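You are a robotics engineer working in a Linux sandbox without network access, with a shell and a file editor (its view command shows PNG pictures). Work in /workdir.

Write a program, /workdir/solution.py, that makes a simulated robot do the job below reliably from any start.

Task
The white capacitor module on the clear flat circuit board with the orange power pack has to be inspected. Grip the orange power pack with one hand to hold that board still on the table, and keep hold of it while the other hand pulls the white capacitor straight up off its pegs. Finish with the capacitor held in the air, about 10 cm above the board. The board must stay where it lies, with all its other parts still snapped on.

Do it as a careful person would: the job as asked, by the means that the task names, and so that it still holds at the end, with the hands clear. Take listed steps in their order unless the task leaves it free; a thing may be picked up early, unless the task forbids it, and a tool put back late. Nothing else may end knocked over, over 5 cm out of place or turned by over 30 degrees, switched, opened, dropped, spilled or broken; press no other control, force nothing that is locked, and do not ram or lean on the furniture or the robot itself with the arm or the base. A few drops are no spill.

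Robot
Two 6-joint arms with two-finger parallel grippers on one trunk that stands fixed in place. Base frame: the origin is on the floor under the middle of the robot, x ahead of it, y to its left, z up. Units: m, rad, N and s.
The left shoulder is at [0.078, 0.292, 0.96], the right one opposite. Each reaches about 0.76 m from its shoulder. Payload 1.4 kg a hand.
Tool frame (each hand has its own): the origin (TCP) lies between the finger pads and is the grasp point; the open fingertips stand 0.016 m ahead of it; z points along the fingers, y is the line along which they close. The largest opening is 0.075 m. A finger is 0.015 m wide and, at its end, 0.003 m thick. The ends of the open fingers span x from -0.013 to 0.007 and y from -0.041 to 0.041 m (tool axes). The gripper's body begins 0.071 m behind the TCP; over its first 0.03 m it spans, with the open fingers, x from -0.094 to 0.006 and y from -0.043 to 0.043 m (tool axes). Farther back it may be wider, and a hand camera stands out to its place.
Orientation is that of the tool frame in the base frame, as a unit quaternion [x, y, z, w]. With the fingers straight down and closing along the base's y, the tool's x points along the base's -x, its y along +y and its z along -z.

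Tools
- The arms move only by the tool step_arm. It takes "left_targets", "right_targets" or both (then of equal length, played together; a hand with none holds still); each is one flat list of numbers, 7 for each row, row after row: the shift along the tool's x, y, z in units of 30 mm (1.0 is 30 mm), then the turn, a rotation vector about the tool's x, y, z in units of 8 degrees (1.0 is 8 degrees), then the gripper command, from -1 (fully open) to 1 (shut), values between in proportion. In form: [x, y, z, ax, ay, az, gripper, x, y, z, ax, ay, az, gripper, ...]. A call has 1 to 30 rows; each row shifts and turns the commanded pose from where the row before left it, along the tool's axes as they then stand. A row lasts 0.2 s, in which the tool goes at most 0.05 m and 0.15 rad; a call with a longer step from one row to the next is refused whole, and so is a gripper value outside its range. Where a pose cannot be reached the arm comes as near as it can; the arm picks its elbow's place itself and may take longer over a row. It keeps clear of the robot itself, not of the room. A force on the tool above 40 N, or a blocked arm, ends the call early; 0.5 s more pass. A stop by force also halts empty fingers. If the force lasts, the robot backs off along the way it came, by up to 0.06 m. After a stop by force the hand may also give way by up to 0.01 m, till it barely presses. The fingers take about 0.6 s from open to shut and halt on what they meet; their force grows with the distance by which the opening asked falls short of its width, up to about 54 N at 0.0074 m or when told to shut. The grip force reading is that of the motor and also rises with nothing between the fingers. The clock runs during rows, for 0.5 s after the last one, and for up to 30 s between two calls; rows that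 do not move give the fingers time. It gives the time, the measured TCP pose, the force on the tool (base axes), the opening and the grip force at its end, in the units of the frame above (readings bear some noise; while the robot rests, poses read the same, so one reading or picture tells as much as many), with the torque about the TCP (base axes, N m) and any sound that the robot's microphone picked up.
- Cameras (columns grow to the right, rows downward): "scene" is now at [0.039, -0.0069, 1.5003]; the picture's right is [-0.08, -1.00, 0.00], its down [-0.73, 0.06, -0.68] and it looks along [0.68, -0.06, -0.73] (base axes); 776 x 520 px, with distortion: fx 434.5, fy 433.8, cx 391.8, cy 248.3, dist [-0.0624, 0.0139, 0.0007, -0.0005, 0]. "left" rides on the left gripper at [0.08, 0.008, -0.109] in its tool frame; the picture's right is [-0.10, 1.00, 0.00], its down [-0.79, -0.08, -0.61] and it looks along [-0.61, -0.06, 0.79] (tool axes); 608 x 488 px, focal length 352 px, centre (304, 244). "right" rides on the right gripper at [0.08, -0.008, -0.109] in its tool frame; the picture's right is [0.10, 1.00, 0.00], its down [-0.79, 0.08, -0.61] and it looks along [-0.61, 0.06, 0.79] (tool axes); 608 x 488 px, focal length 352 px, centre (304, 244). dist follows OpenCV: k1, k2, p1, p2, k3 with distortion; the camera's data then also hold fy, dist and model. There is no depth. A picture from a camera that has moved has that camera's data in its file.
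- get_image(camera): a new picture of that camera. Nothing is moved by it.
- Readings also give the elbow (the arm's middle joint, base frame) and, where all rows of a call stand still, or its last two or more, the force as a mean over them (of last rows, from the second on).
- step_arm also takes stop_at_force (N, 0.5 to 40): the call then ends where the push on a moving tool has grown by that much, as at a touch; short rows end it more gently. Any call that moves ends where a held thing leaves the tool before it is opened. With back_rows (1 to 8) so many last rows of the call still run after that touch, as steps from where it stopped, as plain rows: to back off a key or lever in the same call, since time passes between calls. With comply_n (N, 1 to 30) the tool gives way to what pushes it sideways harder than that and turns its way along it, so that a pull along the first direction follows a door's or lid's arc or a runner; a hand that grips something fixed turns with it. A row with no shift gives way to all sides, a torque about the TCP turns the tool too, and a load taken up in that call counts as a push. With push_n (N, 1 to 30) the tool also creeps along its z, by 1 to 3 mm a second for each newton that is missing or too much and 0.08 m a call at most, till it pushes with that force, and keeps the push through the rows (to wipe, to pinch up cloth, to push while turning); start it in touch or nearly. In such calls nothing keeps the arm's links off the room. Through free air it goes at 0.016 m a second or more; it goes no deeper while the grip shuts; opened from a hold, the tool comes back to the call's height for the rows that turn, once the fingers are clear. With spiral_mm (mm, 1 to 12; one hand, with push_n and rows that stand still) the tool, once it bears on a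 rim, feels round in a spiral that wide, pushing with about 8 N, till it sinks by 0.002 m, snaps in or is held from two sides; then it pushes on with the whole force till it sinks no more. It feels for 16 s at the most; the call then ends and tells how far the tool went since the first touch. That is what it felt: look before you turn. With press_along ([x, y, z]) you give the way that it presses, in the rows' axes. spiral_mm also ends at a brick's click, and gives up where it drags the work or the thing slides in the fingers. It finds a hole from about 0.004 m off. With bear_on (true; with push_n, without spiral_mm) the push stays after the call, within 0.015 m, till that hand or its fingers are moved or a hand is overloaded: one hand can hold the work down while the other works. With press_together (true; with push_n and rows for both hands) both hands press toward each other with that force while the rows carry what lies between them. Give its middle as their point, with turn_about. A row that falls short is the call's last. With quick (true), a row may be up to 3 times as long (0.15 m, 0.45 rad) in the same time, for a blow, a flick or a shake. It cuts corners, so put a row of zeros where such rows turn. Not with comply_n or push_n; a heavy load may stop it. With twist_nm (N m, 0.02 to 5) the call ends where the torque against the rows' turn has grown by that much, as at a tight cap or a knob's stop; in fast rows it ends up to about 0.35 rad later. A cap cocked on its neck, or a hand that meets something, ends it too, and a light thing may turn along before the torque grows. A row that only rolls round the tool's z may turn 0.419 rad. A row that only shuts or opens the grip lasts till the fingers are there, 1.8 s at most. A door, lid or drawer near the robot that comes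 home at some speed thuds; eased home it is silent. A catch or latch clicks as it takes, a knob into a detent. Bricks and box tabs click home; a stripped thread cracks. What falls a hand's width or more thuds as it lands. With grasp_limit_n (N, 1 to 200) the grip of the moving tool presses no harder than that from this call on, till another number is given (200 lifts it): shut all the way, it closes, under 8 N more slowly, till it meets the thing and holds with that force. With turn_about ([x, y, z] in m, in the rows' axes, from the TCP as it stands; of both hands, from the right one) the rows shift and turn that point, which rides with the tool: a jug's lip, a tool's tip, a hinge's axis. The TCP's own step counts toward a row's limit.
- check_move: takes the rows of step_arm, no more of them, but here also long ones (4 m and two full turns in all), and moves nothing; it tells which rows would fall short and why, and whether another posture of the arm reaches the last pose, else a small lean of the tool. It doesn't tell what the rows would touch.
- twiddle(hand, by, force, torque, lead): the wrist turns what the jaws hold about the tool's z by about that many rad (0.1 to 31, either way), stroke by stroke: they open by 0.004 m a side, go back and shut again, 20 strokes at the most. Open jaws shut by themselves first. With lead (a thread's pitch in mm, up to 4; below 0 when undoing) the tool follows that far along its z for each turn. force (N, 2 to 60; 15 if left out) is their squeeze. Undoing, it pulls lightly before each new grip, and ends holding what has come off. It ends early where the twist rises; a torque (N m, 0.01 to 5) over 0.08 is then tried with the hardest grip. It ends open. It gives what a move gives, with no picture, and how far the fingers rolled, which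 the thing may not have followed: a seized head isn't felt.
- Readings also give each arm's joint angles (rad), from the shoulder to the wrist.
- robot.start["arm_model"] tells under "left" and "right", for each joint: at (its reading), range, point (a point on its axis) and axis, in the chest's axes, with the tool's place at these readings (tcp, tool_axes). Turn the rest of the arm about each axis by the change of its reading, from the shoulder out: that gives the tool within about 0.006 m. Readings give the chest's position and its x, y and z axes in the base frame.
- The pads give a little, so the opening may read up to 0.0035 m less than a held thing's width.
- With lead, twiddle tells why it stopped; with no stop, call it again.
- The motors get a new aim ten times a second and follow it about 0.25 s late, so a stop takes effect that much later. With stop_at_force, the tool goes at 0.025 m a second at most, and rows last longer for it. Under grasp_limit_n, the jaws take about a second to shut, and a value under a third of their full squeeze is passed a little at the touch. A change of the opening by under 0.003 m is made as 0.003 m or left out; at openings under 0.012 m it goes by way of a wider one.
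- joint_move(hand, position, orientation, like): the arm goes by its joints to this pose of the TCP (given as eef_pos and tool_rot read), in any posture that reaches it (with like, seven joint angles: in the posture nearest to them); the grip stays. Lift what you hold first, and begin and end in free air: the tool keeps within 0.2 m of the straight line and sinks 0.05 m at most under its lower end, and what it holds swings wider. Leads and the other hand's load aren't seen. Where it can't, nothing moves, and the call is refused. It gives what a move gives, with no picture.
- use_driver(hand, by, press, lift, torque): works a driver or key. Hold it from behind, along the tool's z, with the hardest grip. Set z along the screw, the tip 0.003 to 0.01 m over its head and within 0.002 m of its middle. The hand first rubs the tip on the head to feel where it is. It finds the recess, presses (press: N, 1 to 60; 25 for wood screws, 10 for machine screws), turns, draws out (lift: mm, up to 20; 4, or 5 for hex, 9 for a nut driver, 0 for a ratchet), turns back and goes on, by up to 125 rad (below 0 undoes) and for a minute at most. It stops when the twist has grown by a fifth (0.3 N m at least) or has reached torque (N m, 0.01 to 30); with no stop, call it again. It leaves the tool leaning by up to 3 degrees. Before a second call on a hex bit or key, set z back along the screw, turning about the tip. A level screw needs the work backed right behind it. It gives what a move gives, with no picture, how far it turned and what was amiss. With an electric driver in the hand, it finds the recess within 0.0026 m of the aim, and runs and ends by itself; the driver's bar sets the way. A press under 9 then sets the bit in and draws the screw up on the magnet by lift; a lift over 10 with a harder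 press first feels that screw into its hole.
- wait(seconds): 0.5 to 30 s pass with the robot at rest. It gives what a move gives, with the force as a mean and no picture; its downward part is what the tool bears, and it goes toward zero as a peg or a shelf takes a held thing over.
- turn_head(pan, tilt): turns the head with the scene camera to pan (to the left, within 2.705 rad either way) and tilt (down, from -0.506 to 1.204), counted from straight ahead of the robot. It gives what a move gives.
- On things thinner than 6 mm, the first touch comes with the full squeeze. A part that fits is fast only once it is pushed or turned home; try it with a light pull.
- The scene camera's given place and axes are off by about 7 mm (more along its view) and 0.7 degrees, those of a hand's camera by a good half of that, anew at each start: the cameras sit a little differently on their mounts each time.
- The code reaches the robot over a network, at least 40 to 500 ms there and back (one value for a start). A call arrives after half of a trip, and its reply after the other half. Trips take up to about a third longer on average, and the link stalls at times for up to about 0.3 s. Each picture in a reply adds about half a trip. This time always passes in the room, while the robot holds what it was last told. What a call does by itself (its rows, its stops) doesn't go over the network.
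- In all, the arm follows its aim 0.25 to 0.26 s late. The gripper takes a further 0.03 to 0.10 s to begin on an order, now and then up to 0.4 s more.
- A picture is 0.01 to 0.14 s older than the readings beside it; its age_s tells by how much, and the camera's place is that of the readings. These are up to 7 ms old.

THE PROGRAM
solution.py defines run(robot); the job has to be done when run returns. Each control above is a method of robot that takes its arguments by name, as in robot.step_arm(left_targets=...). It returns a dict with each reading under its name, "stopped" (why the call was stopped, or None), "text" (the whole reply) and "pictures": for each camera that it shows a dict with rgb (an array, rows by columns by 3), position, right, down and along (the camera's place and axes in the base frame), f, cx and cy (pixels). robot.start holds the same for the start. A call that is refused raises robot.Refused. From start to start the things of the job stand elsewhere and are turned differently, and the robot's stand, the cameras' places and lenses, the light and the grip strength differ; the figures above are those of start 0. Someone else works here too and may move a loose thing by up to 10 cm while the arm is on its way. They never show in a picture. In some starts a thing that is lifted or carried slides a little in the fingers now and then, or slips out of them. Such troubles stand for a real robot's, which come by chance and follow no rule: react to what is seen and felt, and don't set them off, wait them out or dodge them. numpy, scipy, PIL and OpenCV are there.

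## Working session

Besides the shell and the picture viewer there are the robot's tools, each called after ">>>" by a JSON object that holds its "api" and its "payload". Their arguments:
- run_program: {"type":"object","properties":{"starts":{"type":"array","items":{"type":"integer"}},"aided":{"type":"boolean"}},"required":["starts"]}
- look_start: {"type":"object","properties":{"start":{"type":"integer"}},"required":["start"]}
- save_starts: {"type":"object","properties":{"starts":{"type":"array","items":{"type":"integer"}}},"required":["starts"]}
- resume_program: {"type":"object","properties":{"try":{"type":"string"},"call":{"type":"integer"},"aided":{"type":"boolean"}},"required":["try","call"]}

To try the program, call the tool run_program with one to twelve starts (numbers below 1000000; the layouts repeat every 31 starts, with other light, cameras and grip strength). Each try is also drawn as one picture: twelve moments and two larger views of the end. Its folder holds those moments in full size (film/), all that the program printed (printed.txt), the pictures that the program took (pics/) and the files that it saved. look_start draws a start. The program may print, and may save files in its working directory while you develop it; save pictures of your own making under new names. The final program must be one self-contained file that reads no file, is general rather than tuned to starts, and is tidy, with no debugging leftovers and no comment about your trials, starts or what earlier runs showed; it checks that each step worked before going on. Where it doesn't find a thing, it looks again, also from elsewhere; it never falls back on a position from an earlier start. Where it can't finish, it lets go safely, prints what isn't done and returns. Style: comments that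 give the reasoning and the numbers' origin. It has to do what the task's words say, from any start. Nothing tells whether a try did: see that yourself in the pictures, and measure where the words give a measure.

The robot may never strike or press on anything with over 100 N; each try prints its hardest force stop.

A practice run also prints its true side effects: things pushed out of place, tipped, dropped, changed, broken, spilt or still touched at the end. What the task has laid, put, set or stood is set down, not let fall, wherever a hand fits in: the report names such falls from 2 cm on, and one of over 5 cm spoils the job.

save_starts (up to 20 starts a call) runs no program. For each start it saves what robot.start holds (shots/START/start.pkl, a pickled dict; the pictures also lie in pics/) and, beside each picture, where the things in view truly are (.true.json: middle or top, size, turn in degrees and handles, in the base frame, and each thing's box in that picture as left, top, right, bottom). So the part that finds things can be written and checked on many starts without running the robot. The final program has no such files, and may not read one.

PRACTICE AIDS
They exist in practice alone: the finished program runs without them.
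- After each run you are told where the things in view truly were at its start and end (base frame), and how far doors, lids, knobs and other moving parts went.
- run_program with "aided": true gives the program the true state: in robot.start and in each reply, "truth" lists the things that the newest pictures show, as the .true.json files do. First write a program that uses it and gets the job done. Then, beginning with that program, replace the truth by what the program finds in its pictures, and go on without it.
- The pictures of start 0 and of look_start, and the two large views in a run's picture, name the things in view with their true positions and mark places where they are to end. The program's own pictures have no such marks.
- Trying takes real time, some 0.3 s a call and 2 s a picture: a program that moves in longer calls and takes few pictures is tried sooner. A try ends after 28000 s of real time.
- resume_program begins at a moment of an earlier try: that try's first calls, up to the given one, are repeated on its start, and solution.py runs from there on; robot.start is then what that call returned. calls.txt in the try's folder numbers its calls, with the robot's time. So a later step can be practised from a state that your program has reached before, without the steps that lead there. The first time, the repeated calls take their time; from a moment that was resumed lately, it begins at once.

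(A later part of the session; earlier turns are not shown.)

View /tmp/a.png

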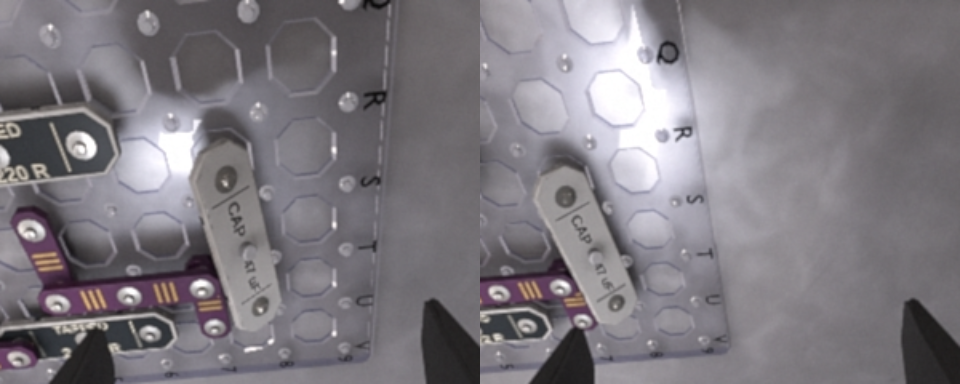

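```bash
cd /workdir; wc -l dev/sol.py dev/hook.py; sed -n 1,330p dev/sol.py
```

```text
  945 dev/sol.py
   44 dev/hook.py
  989 total
"""Hold a circuit board by its power pack and pull the capacitor module off it.

The board is found by matching a drawing of it to the pictures: first in the head camera, then in
each hand's own camera. The arms' readings are some millimetres and degrees off, so each hand
steers by its own view of the board and uses its readings only for the short steps between looks.

Places on the board are (u, v, w) in metres: u and v along its rows of pegs from its middle, with
the capacitor towards +v and the power pack towards -u and -v, and w up from the table.
"""
import cv2
import numpy as np
from scipy.optimize import least_squares, minimize
from scipy.spatial.transform import Rotation


class GiveUp(Exception):
    """The job cannot be finished; the message says why."""


def turn(vector):
    """Rotation matrix of a rotation vector."""
    return cv2.Rodrigues(np.asarray(vector, float))[0]


def turn_vector(matrix):
    return Rotation.from_matrix(matrix).as_rotvec()


def yawed(angle):
    return turn([0, 0, angle])


def tool_axes(lean, roll):
    """Tool axes in the board's frame: fingers down and closing along v.

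    The wrist leans towards -u by `lean` degrees, and the +v finger is the lower by `roll` degrees.
    """
    return turn([-np.radians(roll), 0, 0]) @ turn([0, np.pi - np.radians(lean), 0])


# ---------------------------------------------------------------------------------------------
# What the board looks like. Sizes and colours are measured off pictures of the kit.

PITCH = 0.028                       # from peg to peg
SURFACE = 0.005                     # the board's top above the table
THICK = 0.0065                      # of a part; parts lie on the board (layer 1) or on others (2)
FOOT = {1: SURFACE, 2: 0.012}
PURPLE, ORANGE, GOLD = (95, 40, 88), (200, 120, 55), (215, 170, 100)
WHITE, STEEL, GREY = (205, 203, 195), (185, 185, 185), (135, 135, 142)
SAGE, SLATE, BLACK = (125, 135, 130), (50, 56, 56), (30, 28, 28)

# Colour, layer, first and last stud (in pitches), lower layer first so that the upper covers it.
CAPACITOR = (WHITE, 1, (-1, 3.5), (1, 3.5))
OTHER_PARTS = [
    (SLATE, 1, (-1, -0.5), (-1, 1.5)), (SLATE, 1, (2, -0.5), (2, 1.5)),
    (SLATE, 1, (1, -3.5), (1, -1.5)), (SLATE, 1, (2, -3.5), (2, -1.5)),
    (ORANGE, 1, (0, -4.5), (2, -4.5)),
    (PURPLE, 1, (1, 2.5), (2, 2.5)), (PURPLE, 1, (0, 0.5), (1, 0.5)),
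    (PURPLE, 1, (-2, -1.5), (0, -1.5)), (PURPLE, 1, (-2, -2.5), (-1, -2.5)),
    (PURPLE, 2, (1, 0.5), (1, 2.5)), (PURPLE, 2, (-1, -1.5), (-1, -0.5)),
    (PURPLE, 2, (2, -1.5), (2, -0.5)), (PURPLE, 2, (1, -3.5), (1, -2.5)),
    (PURPLE, 2, (2, -4.5), (2, -3.5)), (SAGE, 2, (-2, -4.5), (0, -4.5)),
]


def raised(outline, w):
    return np.c_[outline, np.full(len(outline), w)]


def box(u0, u1, v0, v1):
    return np.array([[u0, v0], [u1, v0], [u1, v1], [u0, v1]])


def disc(middle, radius, corners=12):
    angles = np.arange(corners) * 2 * np.pi / corners
    return middle + radius * np.c_[np.cos(angles), np.sin(angles)]


def axes_along(a, b):
    d = np.subtract(b, a) / np.linalg.norm(np.subtract(b, a))
    return np.array([d, [-d[1], d[0]]])


def bar(a, b, half, cut):
    """Outline of a strip that reaches `half` beyond the line from a to b, with cut corners."""
    end = np.array([[half - cut, -half], [half, cut - half], [half, half - cut], [half - cut, half]])
    end = end @ axes_along(a, b)
    return np.vstack([b + end, a - end])


class Drawing:
    """Coloured faces in painting order, and the marks (studs, stripes) that are matched."""

    def __init__(self, parts):
        self.faces, self.marks = [], []
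        top = SURFACE + THICK
        # The power pack: an L-shaped plate under the other parts, a tapered housing, a black plug.
        self.face(bar((-0.083, -0.126), (-0.056, -0.126), 0.0098, 0.004), top, ORANGE)
        self.face(bar((-0.056, -0.126), (-0.056, -0.098), 0.0098, 0.004), top, ORANGE)
        self.stud(np.array([-3, -4.5]) * PITCH, top)
        self.stud(np.array([-2, -3.5]) * PITCH, top)
        for part in parts:
            self.part(*part)
        self.solid(box(-0.092, -0.064, -0.1165, -0.0615), top,
                   box(-0.0895, -0.0675, -0.110, -0.065), 0.026, ORANGE, ORANGE)
        plug = np.array([-0.080, -0.077])
        self.solid(disc(plug, 0.0038), 0.027, disc(plug, 0.003), 0.054, BLACK, BLACK)
        self.marks = np.array(self.marks)
        self.corners = np.vstack([corners for corners, _ in self.faces])
        self.breaks = np.cumsum([len(corners) for corners, _ in self.faces])[:-1]

    def face(self, outline, w, colour):
        self.faces.append((raised(outline, w), colour))

    def solid(self, foot, foot_w, top, top_w, side_colour, top_colour):
        low, high = raised(foot, foot_w), raised(top, top_w)
        for i in range(len(low)):
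            self.faces.append((np.array([low[i - 1], low[i], high[i], high[i - 1]]), side_colour))
        self.faces.append((high, top_colour))

    def stud(self, middle, w):
        self.face(disc(middle, 0.0046), w + 0.0003, STEEL)
        self.solid(disc(middle, 0.002, 6), w, disc(middle, 0.002, 6), w + 0.003, STEEL, STEEL)
        self.marks.append([*middle, w])

    def part(self, colour, layer, first, last):
        a, b = np.array(first) * PITCH, np.array(last) * PITCH
        axes, w = axes_along(a, b), FOOT[layer] + THICK
        if colour == PURPLE:        # a link: a stud on every peg and three gold stripes between
            outline = bar(a, b, 0.0067, 0.0035)
            self.solid(outline, FOOT[layer], outline, w, PURPLE, PURPLE)
            studs = np.linspace(a, b, round(np.linalg.norm(b - a) / PITCH) + 1)
            for middle in (studs[1:] + studs[:-1]) / 2:
                self.marks.append([*middle, w])
                for x in (-0.0028, 0, 0.0028):
                    self.face(middle + box(x - 0.0006, x + 0.0006, -0.0042, 0.0042) @ axes, w, GOLD)
        else:                       # a module: a pale rim, a line across near each end stud
            outline = bar(a, b, 0.011, 0.006)
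            self.solid(outline, FOOT[layer], outline, w, GREY, WHITE)
            self.face(bar(a, b, 0.0098, 0.0053), w, colour)
            studs = [a, b]
            for x in (-0.0202, 0.0202):
                self.face((a + b) / 2 + box(x - 0.0004, x + 0.0004, -0.0075, 0.0075) @ axes, w,
                          BLACK if colour in (WHITE, ORANGE) else WHITE)
        for middle in studs:
            self.stud(middle, w)

    def room(self, point):
        """How far a place on the board is from the nearest part; below 0 on one."""
        return min(-cv2.pointPolygonTest(np.float32(corners[:, :2]), tuple(point[:2]), True)
                   for corners, _ in self.faces)

    def render(self, R, t, camera):
        """The picture that the camera would take; R, t take the board's frame to the camera's."""
        height, width = camera["rgb"].shape[:2]
        image = np.full((2 * height, 2 * width, 3), GREY, np.uint8)     # double size: smooth edges
        pixels = np.clip(project(self.corners, R, t, camera) * 2 + 0.5, -8000, 8000)
        polygons = np.split(np.round(pixels * 16).astype(np.int32), self.breaks)
        for polygon, (_, colour) in zip(polygons, self.faces):
            if cv2.contourArea(polygon, True) < 0:                      # it faces the camera
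                cv2.fillPoly(image, [polygon], colour, shift=4)
        return cv2.resize(image, (width, height), interpolation=cv2.INTER_AREA)


WHOLE_BOARD = Drawing([CAPACITOR] + OTHER_PARTS)
BARE_BOARD = Drawing(OTHER_PARTS)


# ---------------------------------------------------------------------------------------------
# Finding the board in a picture

def project(points, R, t, camera):
    seen = points @ R.T + t
    return seen[:, :2] / np.maximum(seen[:, 2:], 1e-3) * camera["f"] + [camera["cx"], camera["cy"]]


def undistorted(camera):
    if "dist" not in camera:
        return camera
    f, cx, cy = camera["f"], camera["cx"], camera["cy"]
    lens = np.array([[f, 0, cx], [0, camera["fy"], cy], [0, 0, 1]])
    ideal = np.array([[f, 0, cx], [0, f, cy], [0, 0, 1]])
    return dict(camera, rgb=cv2.undistort(camera["rgb"], lens, np.array(camera["dist"]), None, ideal))


def features(rgb):
    """Two colour ratios and the brightness, as logarithms: light and colour cast only shift them."""
    log = np.log(cv2.GaussianBlur(rgb.astype(np.float32), (0, 0), 0.8) + 12)
    return np.dstack([log[..., 0] - log[..., 1], log[..., 2] - log[..., 1], 0.35 * log.mean(2)])


def peak_offset(before, peak, after):
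    """Where a parabola through three samples has its top."""
    return (before - after) / (2 * (before - 2 * peak + after) - 1e-9)


def match_marks(drawing, seen, R, t, camera, reach):
    """Seek each mark within `reach` pixels of where it is drawn.

    Returns rows of (u, v, w, column, row, likeness), and how many marks lie in the picture.
    """
    drawn = features(drawing.render(R, t, camera))
    height, width = seen.shape[:2]
    radius = 0.009 if reach < 8 else 0.016      # studs are all alike: a wide search needs context
    found, in_view = [], 0
    for mark, pixel in zip(drawing.marks, project(drawing.marks, R, t, camera)):
        depth = (R @ mark + t)[2]
        r = int(np.clip(camera["f"] * radius / max(depth, 1e-3), 6, 36))
        x, y = np.round(pixel).astype(int)
        if depth < 0.03 or not (r <= x < width - r and r <= y < height - r):
            continue
        in_view += 1
        x0, y0 = max(x - r - reach, 0), max(y - r - reach, 0)
        likeness = cv2.matchTemplate(seen[y0:y + r + reach + 1, x0:x + r + reach + 1],
                                     drawn[y - r:y + r + 1, x - r:x + r + 1], cv2.TM_CCOEFF_NORMED)
        _, best, _, (i, j) = cv2.minMaxLoc(likeness)
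        if best > 0.5 and 0 < i < likeness.shape[1] - 1 and 0 < j < likeness.shape[0] - 1:
            shift = [x0 + i + r - x + peak_offset(*likeness[j, i - 1:i + 2]),
                     y0 + j + r - y + peak_offset(*likeness[j - 1:j + 2, i])]
            found.append([*mark, *(pixel + shift), best])
    return np.array(found).reshape(-1, 6), in_view


def fit_board(drawing, camera, R, t, tilt_doubt):
    """Improve a guess of the board's pose in the camera's frame.

    `tilt_doubt` (rad) tells how far the guessed tilt may be off. Returns how many marks agree with
    the pose, their share of those in view, and the pose.
    """
    seen, guess = features(camera["rgb"]), R
    doubt = np.array([tilt_doubt, tilt_doubt, 0.1])
    pose = np.r_[0, 0, 0, t]
    # A first guess may be about half a pitch off; farther than that the next stud would match.
    first = int(np.clip(camera["f"] * 0.6 * PITCH / np.linalg.norm(t), 6, 30))
    for reach in (first, first // 2 + 1, min(first, 6), 3, 3):
        found, in_view = match_marks(drawing, seen, R, t, camera, reach)
        if len(found) < 5:
            return 0, 0.0, R, t

        def misfit(x, scale):
            off = project(found[:, :3], guess @ turn(x[:3]), x[3:], camera) - found[:, 3:5]
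            return np.r_[(off * found[:, 5:] ** 2).ravel(), x[:3] / doubt * scale]

        for scale in (max(reach / 3, 0.6), max(reach / 12, 0.4)):   # wrong matches fade out
            pose = least_squares(misfit, pose, args=(scale,), loss="cauchy", f_scale=scale,
                                 x_scale=[1, 1, 1, 0.2, 0.2, 0.2]).x
        R, t = guess @ turn(pose[:3]), pose[3:]
    off = np.linalg.norm(project(found[:, :3], R, t, camera) - found[:, 3:5], axis=1)
    depths = (found[:, :3] @ R.T + t)[:, 2]
    agreeing = int((off < np.maximum(1.2, 0.0006 * camera["f"] / depths)).sum())    # 0.6 mm: the drawing
    if R[:, 2] @ guess[:, 2] < np.cos(0.2):     # twice the tilt that the readings can be off by
        return 0, 0.0, R, t
    return agreeing, agreeing / in_view, R, t


CELL = 0.004                        # grid of the plan view: a link is 3 cells wide


def contrast(plan, valid):
    """A plan view's detail of the parts' size, without the table's shade and glare."""
    weight = np.dstack([valid.astype(np.float32)] * 3)

    def smooth(cells):
        return (cv2.GaussianBlur(plan * weight, (0, 0), cells)
                / (cv2.GaussianBlur(weight, (0, 0), cells) + 1e-3))

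    return (smooth(0.9) - smooth(6)) * weight * np.float32([1, 1, 0.5])     # colour counts most


def plan_templates(size=80):
    """The board from straight above, every 6 degrees round; 80 cells cover all of its parts."""
    far = 10.0
    camera = {"rgb": np.zeros((2 * size, 2 * size)), "f": 2 * far / CELL,
              "cx": size - 0.5, "cy": size - 0.5}
    templates = []
    for yaw in np.radians(np.arange(0, 360, 6)):
        image = WHOLE_BOARD.render(np.diag([1, -1, -1]) @ yawed(yaw), [0, 0, far], camera)
        plan = cv2.resize(features(image), (size, size), interpolation=cv2.INTER_AREA)
        plan = contrast(plan, np.ones((size, size)))
        templates.append((yaw, plan / np.linalg.norm(plan)))
    return templates


TEMPLATES = plan_templates()


def likely_places(camera, axes, position, table_heights, count=3):
    """The likeliest (origin, yaw) of the board in all that the arms can reach of the table."""
    seen = features(camera["rgb"])
    height, width = seen.shape[:2]
    xs, ys = 0.1 + np.arange(500) * CELL / 2, 0.7 - np.arange(700) * CELL / 2
    places = []
    for z in table_heights:
        grid = raised(np.stack(np.meshgrid(xs, ys), -1).reshape(-1, 2), z + FOOT[2])
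        pixels = project(grid, axes.T, -axes.T @ position, camera)
        pixels = pixels.reshape(len(ys), len(xs), 2).astype(np.float32)
        valid = ((pixels > 0) & (pixels < [width - 1, height - 1])).all(2)
        plan = cv2.remap(seen, pixels, None, cv2.INTER_LINEAR, borderMode=cv2.BORDER_REPLICATE)
        plan = cv2.resize(plan, None, fx=0.5, fy=0.5, interpolation=cv2.INTER_AREA)
        plan = contrast(plan, valid[::2, ::2])
        # Even out the contrast, or the black and white arms would outweigh the board.
        plan /= np.sqrt(cv2.GaussianBlur((plan ** 2).sum(2), (0, 0), 8) + 0.03 ** 2)[..., None]
        scores = np.array([cv2.matchTemplate(plan, t, cv2.TM_CCORR) for _, t in TEMPLATES])
        half = len(TEMPLATES[0][1]) // 2
        for _ in range(count):
            k, row, column = np.unravel_index(scores.argmax(), scores.shape)
            origin = np.array([xs[2 * (column + half)], ys[2 * (row + half)], z])
            places.append((scores[k, row, column], origin, TEMPLATES[k][0]))
            scores[:, max(row - 4, 0):row + 5, max(column - 4, 0):column + 5] = 0
    return [place[1:] for place in sorted(places, key=lambda place: -place[0])[:count]]


def locate_board(drawing, camera, axes, position, table_heights, guess=None, tilt_doubt=0.1):
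    """The board's pose (R, t) in the frame of a camera with these axes and this place, or None.

    A guess (origin, yaw) is tried first; unless most marks bear it out, the table is searched.
    """
    def fit(origin, yaw):
        count, share, R, t = fit_board(drawing, camera, axes.T @ yawed(yaw),
                                       axes.T @ (origin - position), tilt_doubt)
        strayed = np.linalg.norm(position + axes @ t - origin) > 0.07
        return (0, 0.0, R, t) if strayed else (count, share, R, t)

    fits = [fit(*guess)] if guess else []
    if not fits or fits[0][1] < 0.55:
        fits += [fit(*place) for place in likely_places(camera, axes, position, table_heights)]
    count, share, R, t = max(fits, key=lambda fit: fit[0])
    # Chance, or another board of the kit, makes a handful of marks agree; fingers and glare hide
    # up to half of the true ones.
    return (R, t) if count >= 9 and share >= 0.25 else None
```

```bash
cd /workdir; sed -n 330,760p dev/sol.py
```

```text
    return (R, t) if count >= 9 and share >= 0.25 else None


def heading(R):
    """The yaw of a nearly level frame."""
    return np.arctan2(R[1, 0] - R[0, 1], R[0, 0] + R[1, 1])


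# ---------------------------------------------------------------------------------------------
# Finding the capacitor after it has slipped out of the fingers

class Lookalike:
    """The print on the capacitor as a camera saw it on its pegs, to know it again elsewhere.

    A view is (camera, R, t), with R, t taking the board's frame to the camera's. A lie is the
    middle of the capacitor's top (u, v, w), its swing about w and its tilt about its own length.
    """
    SIZE = np.array([45, 15])       # in cells of 1 mm: up to the studs, whose shine comes and goes
    BORDER = 6                      # cells that the blur spoils

    def __init__(self, view, lie):
        self.pattern = self.detail(view, lie, self.SIZE)

    def detail(self, view, lie, size):
        """The fine lines in a rectangle that lies so."""
        camera, R, t = view
        xs, ys = ((np.arange(cells) - (cells - 1) / 2) * 0.001 for cells in size + 2 * self.BORDER)
        grid = raised(np.stack(np.meshgrid(xs, ys), -1).reshape(-1, 2), 0)
        grid = lie[:3] + grid @ (yawed(lie[3]) @ turn([lie[4], 0, 0])).T
        pixels = project(grid, R, t, camera).reshape(len(ys), len(xs), 2).astype(np.float32)
        grey = cv2.GaussianBlur(cv2.cvtColor(camera["rgb"], cv2.COLOR_RGB2GRAY), (0, 0), 0.6)
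        plan = cv2.remap(np.log(grey + np.float32(12)), pixels, None, cv2.INTER_LINEAR,
                         borderMode=cv2.BORDER_REPLICATE)
        fine = cv2.GaussianBlur(plan, (0, 0), 0.6) - cv2.GaussianBlur(plan, (0, 0), 2)
        # Clipped to the print's own contrast, or the dark parts' edges would outweigh it.
        return np.clip(fine, -0.06, 0.06)[self.BORDER:-self.BORDER, self.BORDER:-self.BORDER]

    def best_near(self, view, lie, reach):
        """The best likeness within `reach` cells of a lie, and the lie that has it."""
        plan = self.detail(view, lie, self.SIZE + 2 * reach)
        likeness = cv2.matchTemplate(plan, self.pattern, cv2.TM_CCOEFF_NORMED)
        _, best, _, cell = cv2.minMaxLoc(likeness)
        return best, lie + np.r_[yawed(lie[3]) @ np.r_[np.subtract(cell, reach) * 0.001, 0], 0, 0]

    def refine(self, view, lie):
        simplex = lie + np.vstack([np.diag([0.001, 0.001, 0.003, 0.05, 0.3]), np.zeros(5)])
        fit = minimize(lambda x: -self.best_near(view, x, 0)[0], lie, method="Nelder-Mead",
                       options={"initial_simplex": simplex, "maxfev": 400})
        return -fit.fun, fit.x

    def find(self, view, near):
        """How the capacitor lies, if within 13 cm of a place; else None."""
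        # The pattern is so small that one height serves from the table up to the top of a part.
        rough = [self.best_near(view, np.r_[near[:2], FOOT[2], swing, 0], 130)
                 for swing in np.radians(np.arange(0, 360, 4))]
        rough.sort(key=lambda match: -match[0])
        likeness, lie = max((self.refine(view, lie) for _, lie in rough[:5]), key=lambda fit: fit[0])
        return lie if likeness > 0.65 else None     # the print scores about 0.9, all else under 0.5


# ---------------------------------------------------------------------------------------------
# The arms

# The corner of the fingertips on the camera's side, in the tool's frame. It is their lowest point
# when the hand leans, and it is this point that is steered.
TIP = np.array([0.0055, 0, 0.016])
WIDEST = 0.075


def camera_place(grey, camera, axes, nominal, gap):
    """Where a hand's camera truly sits on its tool, told by the open fingertips; or None.

    The mount is off by up to 2 cm along the view, far more than the grips allow.
    """
    zoom, corners = 4, []

    def pixel(point, place):
        return project((point - place)[None], axes.T, 0, camera)[0]

    for side in (-1, 1):
        x0, y0 = (pixel(TIP + [0, side * gap / 2, 0], nominal) - [45, 35]).astype(int)
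        window = cv2.GaussianBlur(grey, (0, 0), 0.7)[y0:y0 + 100, x0:x0 + 90]
        window = cv2.resize(window, None, fx=zoom, fy=zoom, interpolation=cv2.INTER_LINEAR)
        dark, light = np.percentile(window[-30 * zoom:], 15), np.median(window[10 * zoom:45 * zoom])
        if light < 1.8 * dark + 10:
            return None
        brush = cv2.getStructuringElement(cv2.MORPH_ELLIPSE, (3 * zoom + 1, 3 * zoom + 1))
        mask = cv2.morphologyEx(np.uint8(window < (dark + light) / 2), cv2.MORPH_OPEN, brush)
        labels = cv2.connectedComponents(mask)[1]
        # The finger is the dark shape that comes in from below.
        finger = labels == np.bincount(labels[-1], minlength=2)[1:].argmax() + 1
        top = finger.any(1).argmax()
        if top == 0 or top + 13 * zoom > len(finger):
            return None
        rows = [np.flatnonzero(row) for row in finger[top + 8 * zoom:top + 13 * zoom]]
        if not 13 < np.mean([len(row) for row in rows]) / zoom < 20:    # merged with a dark part
            return None
        inner = np.mean([row[-1] + 1 if side < 0 else row[0] for row in rows])
        corners.append((side, x0 + inner / zoom - 0.5, y0 + top / zoom - 0.5))

    def misfit(place):
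        # The top of the shape is the tip's corner; its inner edge, 10 pixels lower, is the tip's
        # end 5 mm farther along.
        return np.ravel([(pixel(TIP + [0, side * (gap / 2 + 0.001), 0], place)[1] - row,
                          pixel(TIP + [-0.005, side * gap / 2, 0], place)[0] - column)
                         for side, column, row in corners])

    fit = least_squares(misfit, nominal, x_scale=1e-3)
    return fit.x if np.abs(fit.fun).max() < 2 else None


class Kinematics:
    """An arm's joints, to tell how easily it reaches a pose."""
    ELBOW, STRAIGHTEST = 2, 0.25    # the robot straightens its elbow no further than this (rad)
    # Room wanted before each joint's end (rad). Most for the elbow: near full stretch the soft arm
    # sags and jumps by centimetres.
    ROOM = np.array([0.4, 0.4, 0.55, 0.4, 0.4, 0.4])

    def __init__(self, start, side):
        model = start["arm_model"][side]
        moving = [i for i, (low, high) in enumerate(model["range"]) if high > low]
        chest, origin = np.array(start["chest axes"]).T, np.array(start["chest position"])
        self.rest = np.array(model["at"])[moving]
        self.low, self.high = np.array(model["range"])[moving].T
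        self.low[self.ELBOW] = self.STRAIGHTEST
        self.points = np.array(model["point"])[moving] @ chest.T + origin
        self.axes = np.array(model["axis"])[moving] @ chest.T
        self.tcp, self.tool = chest @ model["tcp"] + origin, chest @ np.array(model["tool_axes"]).T

    def pose(self, angles):
        p, R = self.tcp, self.tool
        for point, axis, angle in list(zip(self.points, self.axes, angles - self.rest))[::-1]:
            M = turn(axis * angle)
            p, R = M @ (p - point) + point, M @ R
        return p, R

    def ease(self, p, R):
        """The share of the wanted room that the joints have at this pose.

        For a pose out of reach it is negative, and tells the metres that are missing.
        """
        def misfit(angles):
            q, S = self.pose(angles)
            return np.r_[q - p, 0.2 * turn_vector(S @ R.T)]

        first = np.clip(self.rest, self.low + 0.01, self.high - 0.01)
        fit = least_squares(misfit, first, bounds=(self.low, self.high), xtol=1e-5)
        miss = np.linalg.norm(fit.fun)
        room = np.minimum(fit.x - self.low, self.high - fit.x)
        return -miss if miss > 0.001 else (room / self.ROOM).min()


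class Link:
    """The robot and its latest readings."""

    def __init__(self, robot):
        self.robot, self.now = robot, robot.start
        self.unsnapped = 0          # parts heard coming off their snaps, less those going back on

    def call(self, name, **arguments):
        try:
            reply = getattr(self.robot, name)(**arguments)
        except self.robot.Refused as refusal:
            raise GiveUp(f"the robot refused {name}: {refusal}") from refusal
        for line in reply["text"].splitlines():
            if line.startswith("heard"):
                self.unsnapped += line.count("pop") - line.count("snap")
        if "left_eef_pos" in reply:
            self.now = reply
        return reply

    def picture(self, camera):
        return undistorted(self.call("get_image", camera=camera)["pictures"][camera])

    def move(self, goals, step=0.03, rest=0, **options):
        """Send hands ({hand: pose}) straight to these poses, `step` a row, then rest some rows.

        Returns whether the move ran to its end.
        """
        count = min(max(hand.rows_needed(*goal, step) for hand, goal in goals.items()), 30 - rest)
        rows = {hand.side + "_targets": hand.rows(*goal, count) + [0, 0, 0, 0, 0, 0, hand.grip] * rest
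                for hand, goal in goals.items()}
        reply = self.call("step_arm", **rows, **options)
        done = not reply["stopped"] and "out of reach" not in reply["text"]
        for hand, goal in goals.items():
            hand.command = goal if done else hand.pose()
        return done


class Hand:
    """One hand, with its own idea of where the board lies in terms of its readings."""

    def __init__(self, link, side, roll=0):
        self.link, self.side = link, side
        self.arm = Kinematics(link.robot.start, side)
        self.home = self.command = self.pose()
        self.grip = -1.0
        self.origin, self.yaw = None, None      # the board's
        self.view = None                        # the last picture, with the board's pose in it
        self.sag = np.eye(3)                    # turns the tool's axes as read into the true ones
        self.lean, self.roll = None, roll       # degrees, as in tool_axes
        self.swing = 0.0                        # rad about the vertical, from closing along v
        camera = link.now["pictures"].get(side) or link.picture(side)
        p, R = self.pose()
        self.camera_axes = R.T @ np.c_[camera["right"], camera["down"], camera["along"]]
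        self.given_place, self.camera_place = R.T @ (camera["position"] - p), None
        self.brightest = camera["rgb"].mean(2).astype(np.float32)

    def pose(self):
        now = self.link.now
        return (np.array(now[self.side + "_eef_pos"]),
                Rotation.from_quat(now[self.side + "_tool_rot"]).as_matrix())

    def gap(self):
        return self.link.now[self.side + "_finger_gap"]

    def holds(self, gaps):
        """Whether the fingers are shut on something of this width."""
        return self.grip == 1 and gaps[0] < self.gap() < gaps[1]

    def tip(self):
        """Where the fingertips are on the board."""
        p, R = self.pose()
        return yawed(self.yaw).T @ (p - self.origin + self.sag @ R @ TIP)

    def is_at(self, tip, tolerance):
        """Whether the fingertips are within `tolerance` of a place: across, along the grip, up."""
        return bool((np.abs((self.tip() - tip) @ yawed(self.swing)) < tolerance).all())

    def goal(self, tip, lean=None):
        """The readings that put the fingertips at this place on the board."""
        R = yawed(self.yaw + self.swing) @ tool_axes(lean or self.lean, self.roll)
        return self.origin + yawed(self.yaw) @ tip - R @ TIP, self.sag.T @ R

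    def plan_lean(self, *tips):
        """Lean the hand as little as lets it reach these places with room in every joint.

        Beyond 40 degrees the camera would come down on the things on the table.
        """
        ease = {}
        for lean in range(14, 41, 2):
            ease[lean] = min(self.arm.ease(*self.goal(tip, lean)) for tip in tips)
            if ease[lean] >= 1:
                break
        self.lean = max(ease, key=ease.get)
        if ease[self.lean] < -0.02:             # more than the board's place can be in doubt
            raise GiveUp(f"the board lies beyond the {self.side} arm's reach")

    def rows_needed(self, p, R, step):
        p0, R0 = self.command
        angle = np.linalg.norm(turn_vector(R0.T @ R))
        return int(np.ceil(max(np.linalg.norm(p - p0) / step, angle / 0.12, 1)))   # 0.15 allowed

    def rows(self, p, R, count):
        p0, R0 = self.command
        twist, rows = turn_vector(R0.T @ R) / count, []
        for _ in range(count):
            rows += [*(R0.T @ (p - p0) / count / 0.03), *(np.degrees(twist) / 8), self.grip]
            R0 = R0 @ turn(twist)
        return [float(number) for number in rows]

    def move(self, goal, **options):
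        return self.link.move({self: goal}, **options)

    def shift(self, rise, **options):
        return self.move((self.command[0] + [0, 0, rise], self.command[1]), **options)

    def bear(self, depth, floor=np.inf):
        """Command the fingertips `depth` below where they are, or below `floor` if that is lower.

        Friction takes up the first 7 mm; each millimetre beyond presses with a third of a newton.
        """
        lag = self.pose()[0][2] - self.command[0][2]
        return self.shift(lag + min(floor - self.tip()[2], 0) - depth, step=0.002)

    def rise(self, height, step):
        """Go straight up after having come down.

        Each joint trails its command by its own friction, and the slackest would set off first and
        pull the hand sideways. So the command first goes as far above the hand as it was below.
        """
        (p, R), (commanded, axes) = self.pose(), self.command
        return (self.move((2 * p - commanded, R @ axes.T @ R), step=0.004)
                and self.shift(height, step=step))

    def settle(self, tip, tolerance, step=0.01, tries=6):
        """Bring the fingertips within `tolerance` of a place on the board.

        Friction holds the joints short of their command, so the command is moved on by what is
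        still missing; by less of it in later tries, since a joint that breaks loose overshoots.
        """
        p, R = self.goal(tip)
        for gain in [1, 1] + [0.7] * (tries - 2):
            if self.is_at(tip, tolerance):
                return True
            at, axes = self.pose()
            missing, twist = p - at, turn(gain * turn_vector(R @ axes.T))
            near = np.linalg.norm(missing) < 0.008
            moved = self.move((self.command[0] + gain * missing, twist @ self.command[1]),
                              step=0.002 if near else step, rest=1)
            # Friction and sag account for a lag of about 0.01 m; twice that is an obstacle.
            if not moved or np.linalg.norm(self.command[0] - self.pose()[0]) > 0.022:
                return False
        return self.is_at(tip, tolerance)

    def open(self, gap):
        if self.grip == 1 or abs(self.gap() - gap) > 0.003:     # the least change that is made
            self.grip = 1 - 2 * gap / WIDEST
            self.move(self.command, rest=2)

    def squeeze(self, *forces):
        """Shut with each force in turn. Weak fingers centre the soft arm without shoving."""
        for force in forces:
            rest, self.grip = (3 if self.grip == 1 else 8), 1.0
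            self.move(self.command, rest=rest, grasp_limit_n=force)

    def calibrate(self):
        """Find the camera's true place from the open fingers; False if they don't stand out."""
        camera = self.link.picture(self.side)
        # The fingers stay put in the picture while the background moves, so the brightest value
        # of each pixel so far shows them dark on a clean ground.
        self.brightest = np.maximum(self.brightest, camera["rgb"].mean(2).astype(np.float32))
        self.camera_place = camera_place(self.brightest, camera, self.camera_axes,
                                         self.given_place, self.gap())
        return self.camera_place is not None

    def look(self, drawing=WHOLE_BOARD, tilt_doubt=0.1):
        """Take the board's place from a new picture; False if the board isn't in it."""
        camera = self.link.picture(self.side)
        # The arm creeps on after a move, so its readings are taken from the picture's own data.
        read = np.c_[camera["right"], camera["down"], camera["along"]] @ self.camera_axes.T
        p = camera["position"] - read @ self.given_place
        self.link.now = {**self.link.now, self.side + "_eef_pos": p,
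                         self.side + "_tool_rot": Rotation.from_matrix(read).as_quat()}
        read = self.pose()[1]
        true = self.sag @ read
        found = locate_board(drawing, camera, true @ self.camera_axes, p + true @ self.camera_place,
                             [self.origin[2]], (self.origin, self.yaw), tilt_doubt)
        if found is None:
            return False
        R, t = found
        self.view = (camera, R, t)
        tool = R.T @ self.camera_axes.T                     # the tool's axes and place on the board
        tcp = -R.T @ t - tool @ self.camera_place
        # The board lies level, so whatever tilt it seems to have is the arm's error.
        self.yaw = heading(read @ tool.T)
        self.origin = p - yawed(self.yaw) @ tcp
        self.sag = yawed(self.yaw) @ tool @ read.T
        return True


# ---------------------------------------------------------------------------------------------
# The job

# The pack is taken by the end walls of its housing, half way up, and far enough towards +u for
# the leaning fingers to pass behind its lead.
PACK = np.array([-0.075, -0.087, 0.0175])
# These walls slope unequally (24 and 13 degrees), so a level grip would lever the pack off its
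# snaps. With the +v finger the lower, the squeeze bears that end down instead.
PACK_ROLL = 8
PACK_OPENING = 0.064                # housing 0.055 long; any wider and a finger meets its stud
PACK_GAP = (0.045, 0.058)           # what the housing reads between the fingers, from top to foot

# The capacitor is taken across its middle, between its two snaps, with the tips on the board.
ON_PEGS = np.array([0, 3.5 * PITCH, SURFACE + THICK, 0, 0])         # its lie, as in Lookalike
CAP_OPENING = 0.036                 # module 0.022 wide; the next pegs stand 0.028 from its middle
CAP_WIDTH, CAP_GAP = 0.022, (0.017, 0.026)
LIFT = np.array([0, 0, 0.10])
HOVER = np.array([-0.015, 0, 0.085])    # above the lead's arch (0.065), and a wide view


def above(place, height):
    return np.array([place[0], place[1], height])


def capacitor_grip(lie):
    """Where the fingertips' corner goes to take a capacitor that lies so, and the hand's swing.

    That is 4 mm short of its middle, to centre the pads, and 1.5 mm above its lowest edge.
    """
    swing, tilt = (lie[3] + np.pi / 2) % np.pi - np.pi / 2, lie[4]
    middle = lie[:3] + yawed(lie[3]) @ turn([tilt, 0, 0]) @ [0, 0, -THICK / 2]
    down = (THICK * np.cos(tilt) + CAP_WIDTH * abs(np.sin(tilt))) / 2
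    return middle + yawed(swing) @ [-0.004, 0, 0.0015 - down], swing


def roomy_places(place, swing):
    """Places along a loose capacitor; first the ones near `place` with no part under a finger."""
    fingers = [(x, y, 0) for x in (0, 0.007, 0.014) for y in (-0.02, -0.014, 0.014, 0.02)]

    def room(along):
        points = place + np.add(fingers, [along, 0, 0]) @ yawed(swing).T
        return min(0.004, *map(BARE_BOARD.room, points))        # the steering's error and to spare

    alongs = sorted((0, -0.007, 0.007, -0.014, 0.014, -0.021, 0.021), key=room, reverse=True)
    return [place + yawed(swing) @ [along, 0, 0] for along in alongs]


CAP, _ = capacitor_grip(ON_PEGS)


class Job:
    def __init__(self, robot):
        self.link = Link(robot)
        self.holder, self.puller = Hand(self.link, "right", PACK_ROLL), Hand(self.link, "left")
        self.hands = (self.holder, self.puller)
        self.lookalike = None
        self.taken_from = CAP

    def find_board(self):
        """Find the board with the head camera; if need be look again, with the arms aside."""
        for view in (None, (0, 0.9), (0.5, 0.9), (-0.5, 0.9), (0, 0.6), (0, 1.15)):
            if view:
                self.link.move({hand: (np.array([0.25, y, hand.home[0][2]]), hand.home[1])
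                                for hand, y in ((self.holder, -0.35), (self.puller, 0.35))})
                self.link.call("turn_head", pan=view[0], tilt=view[1])
            camera = self.link.picture("scene")
            axes = np.c_[camera["right"], camera["down"], camera["along"]]
            # Any table that the arms can work on; the fit then tells its height by the board's size.
            found = locate_board(WHOLE_BOARD, camera, axes, camera["position"],
                                 np.arange(0.68, 0.93, 0.04), tilt_doubt=0.03)
            if found:
                for hand in self.hands:
                    hand.origin = camera["position"] + axes @ found[1]
                    hand.yaw = heading(axes @ found[0])
                return
        raise GiveUp("the board with the orange power pack is nowhere to be seen")

    def calibrate(self):
        """Stop beside the board, where each camera sees its fingertips against the bare table."""
        waiting = {self.holder: np.array([-0.12, -0.21, 0.12]), self.puller: np.array([-0.04, 0.21, 0.12])}
```

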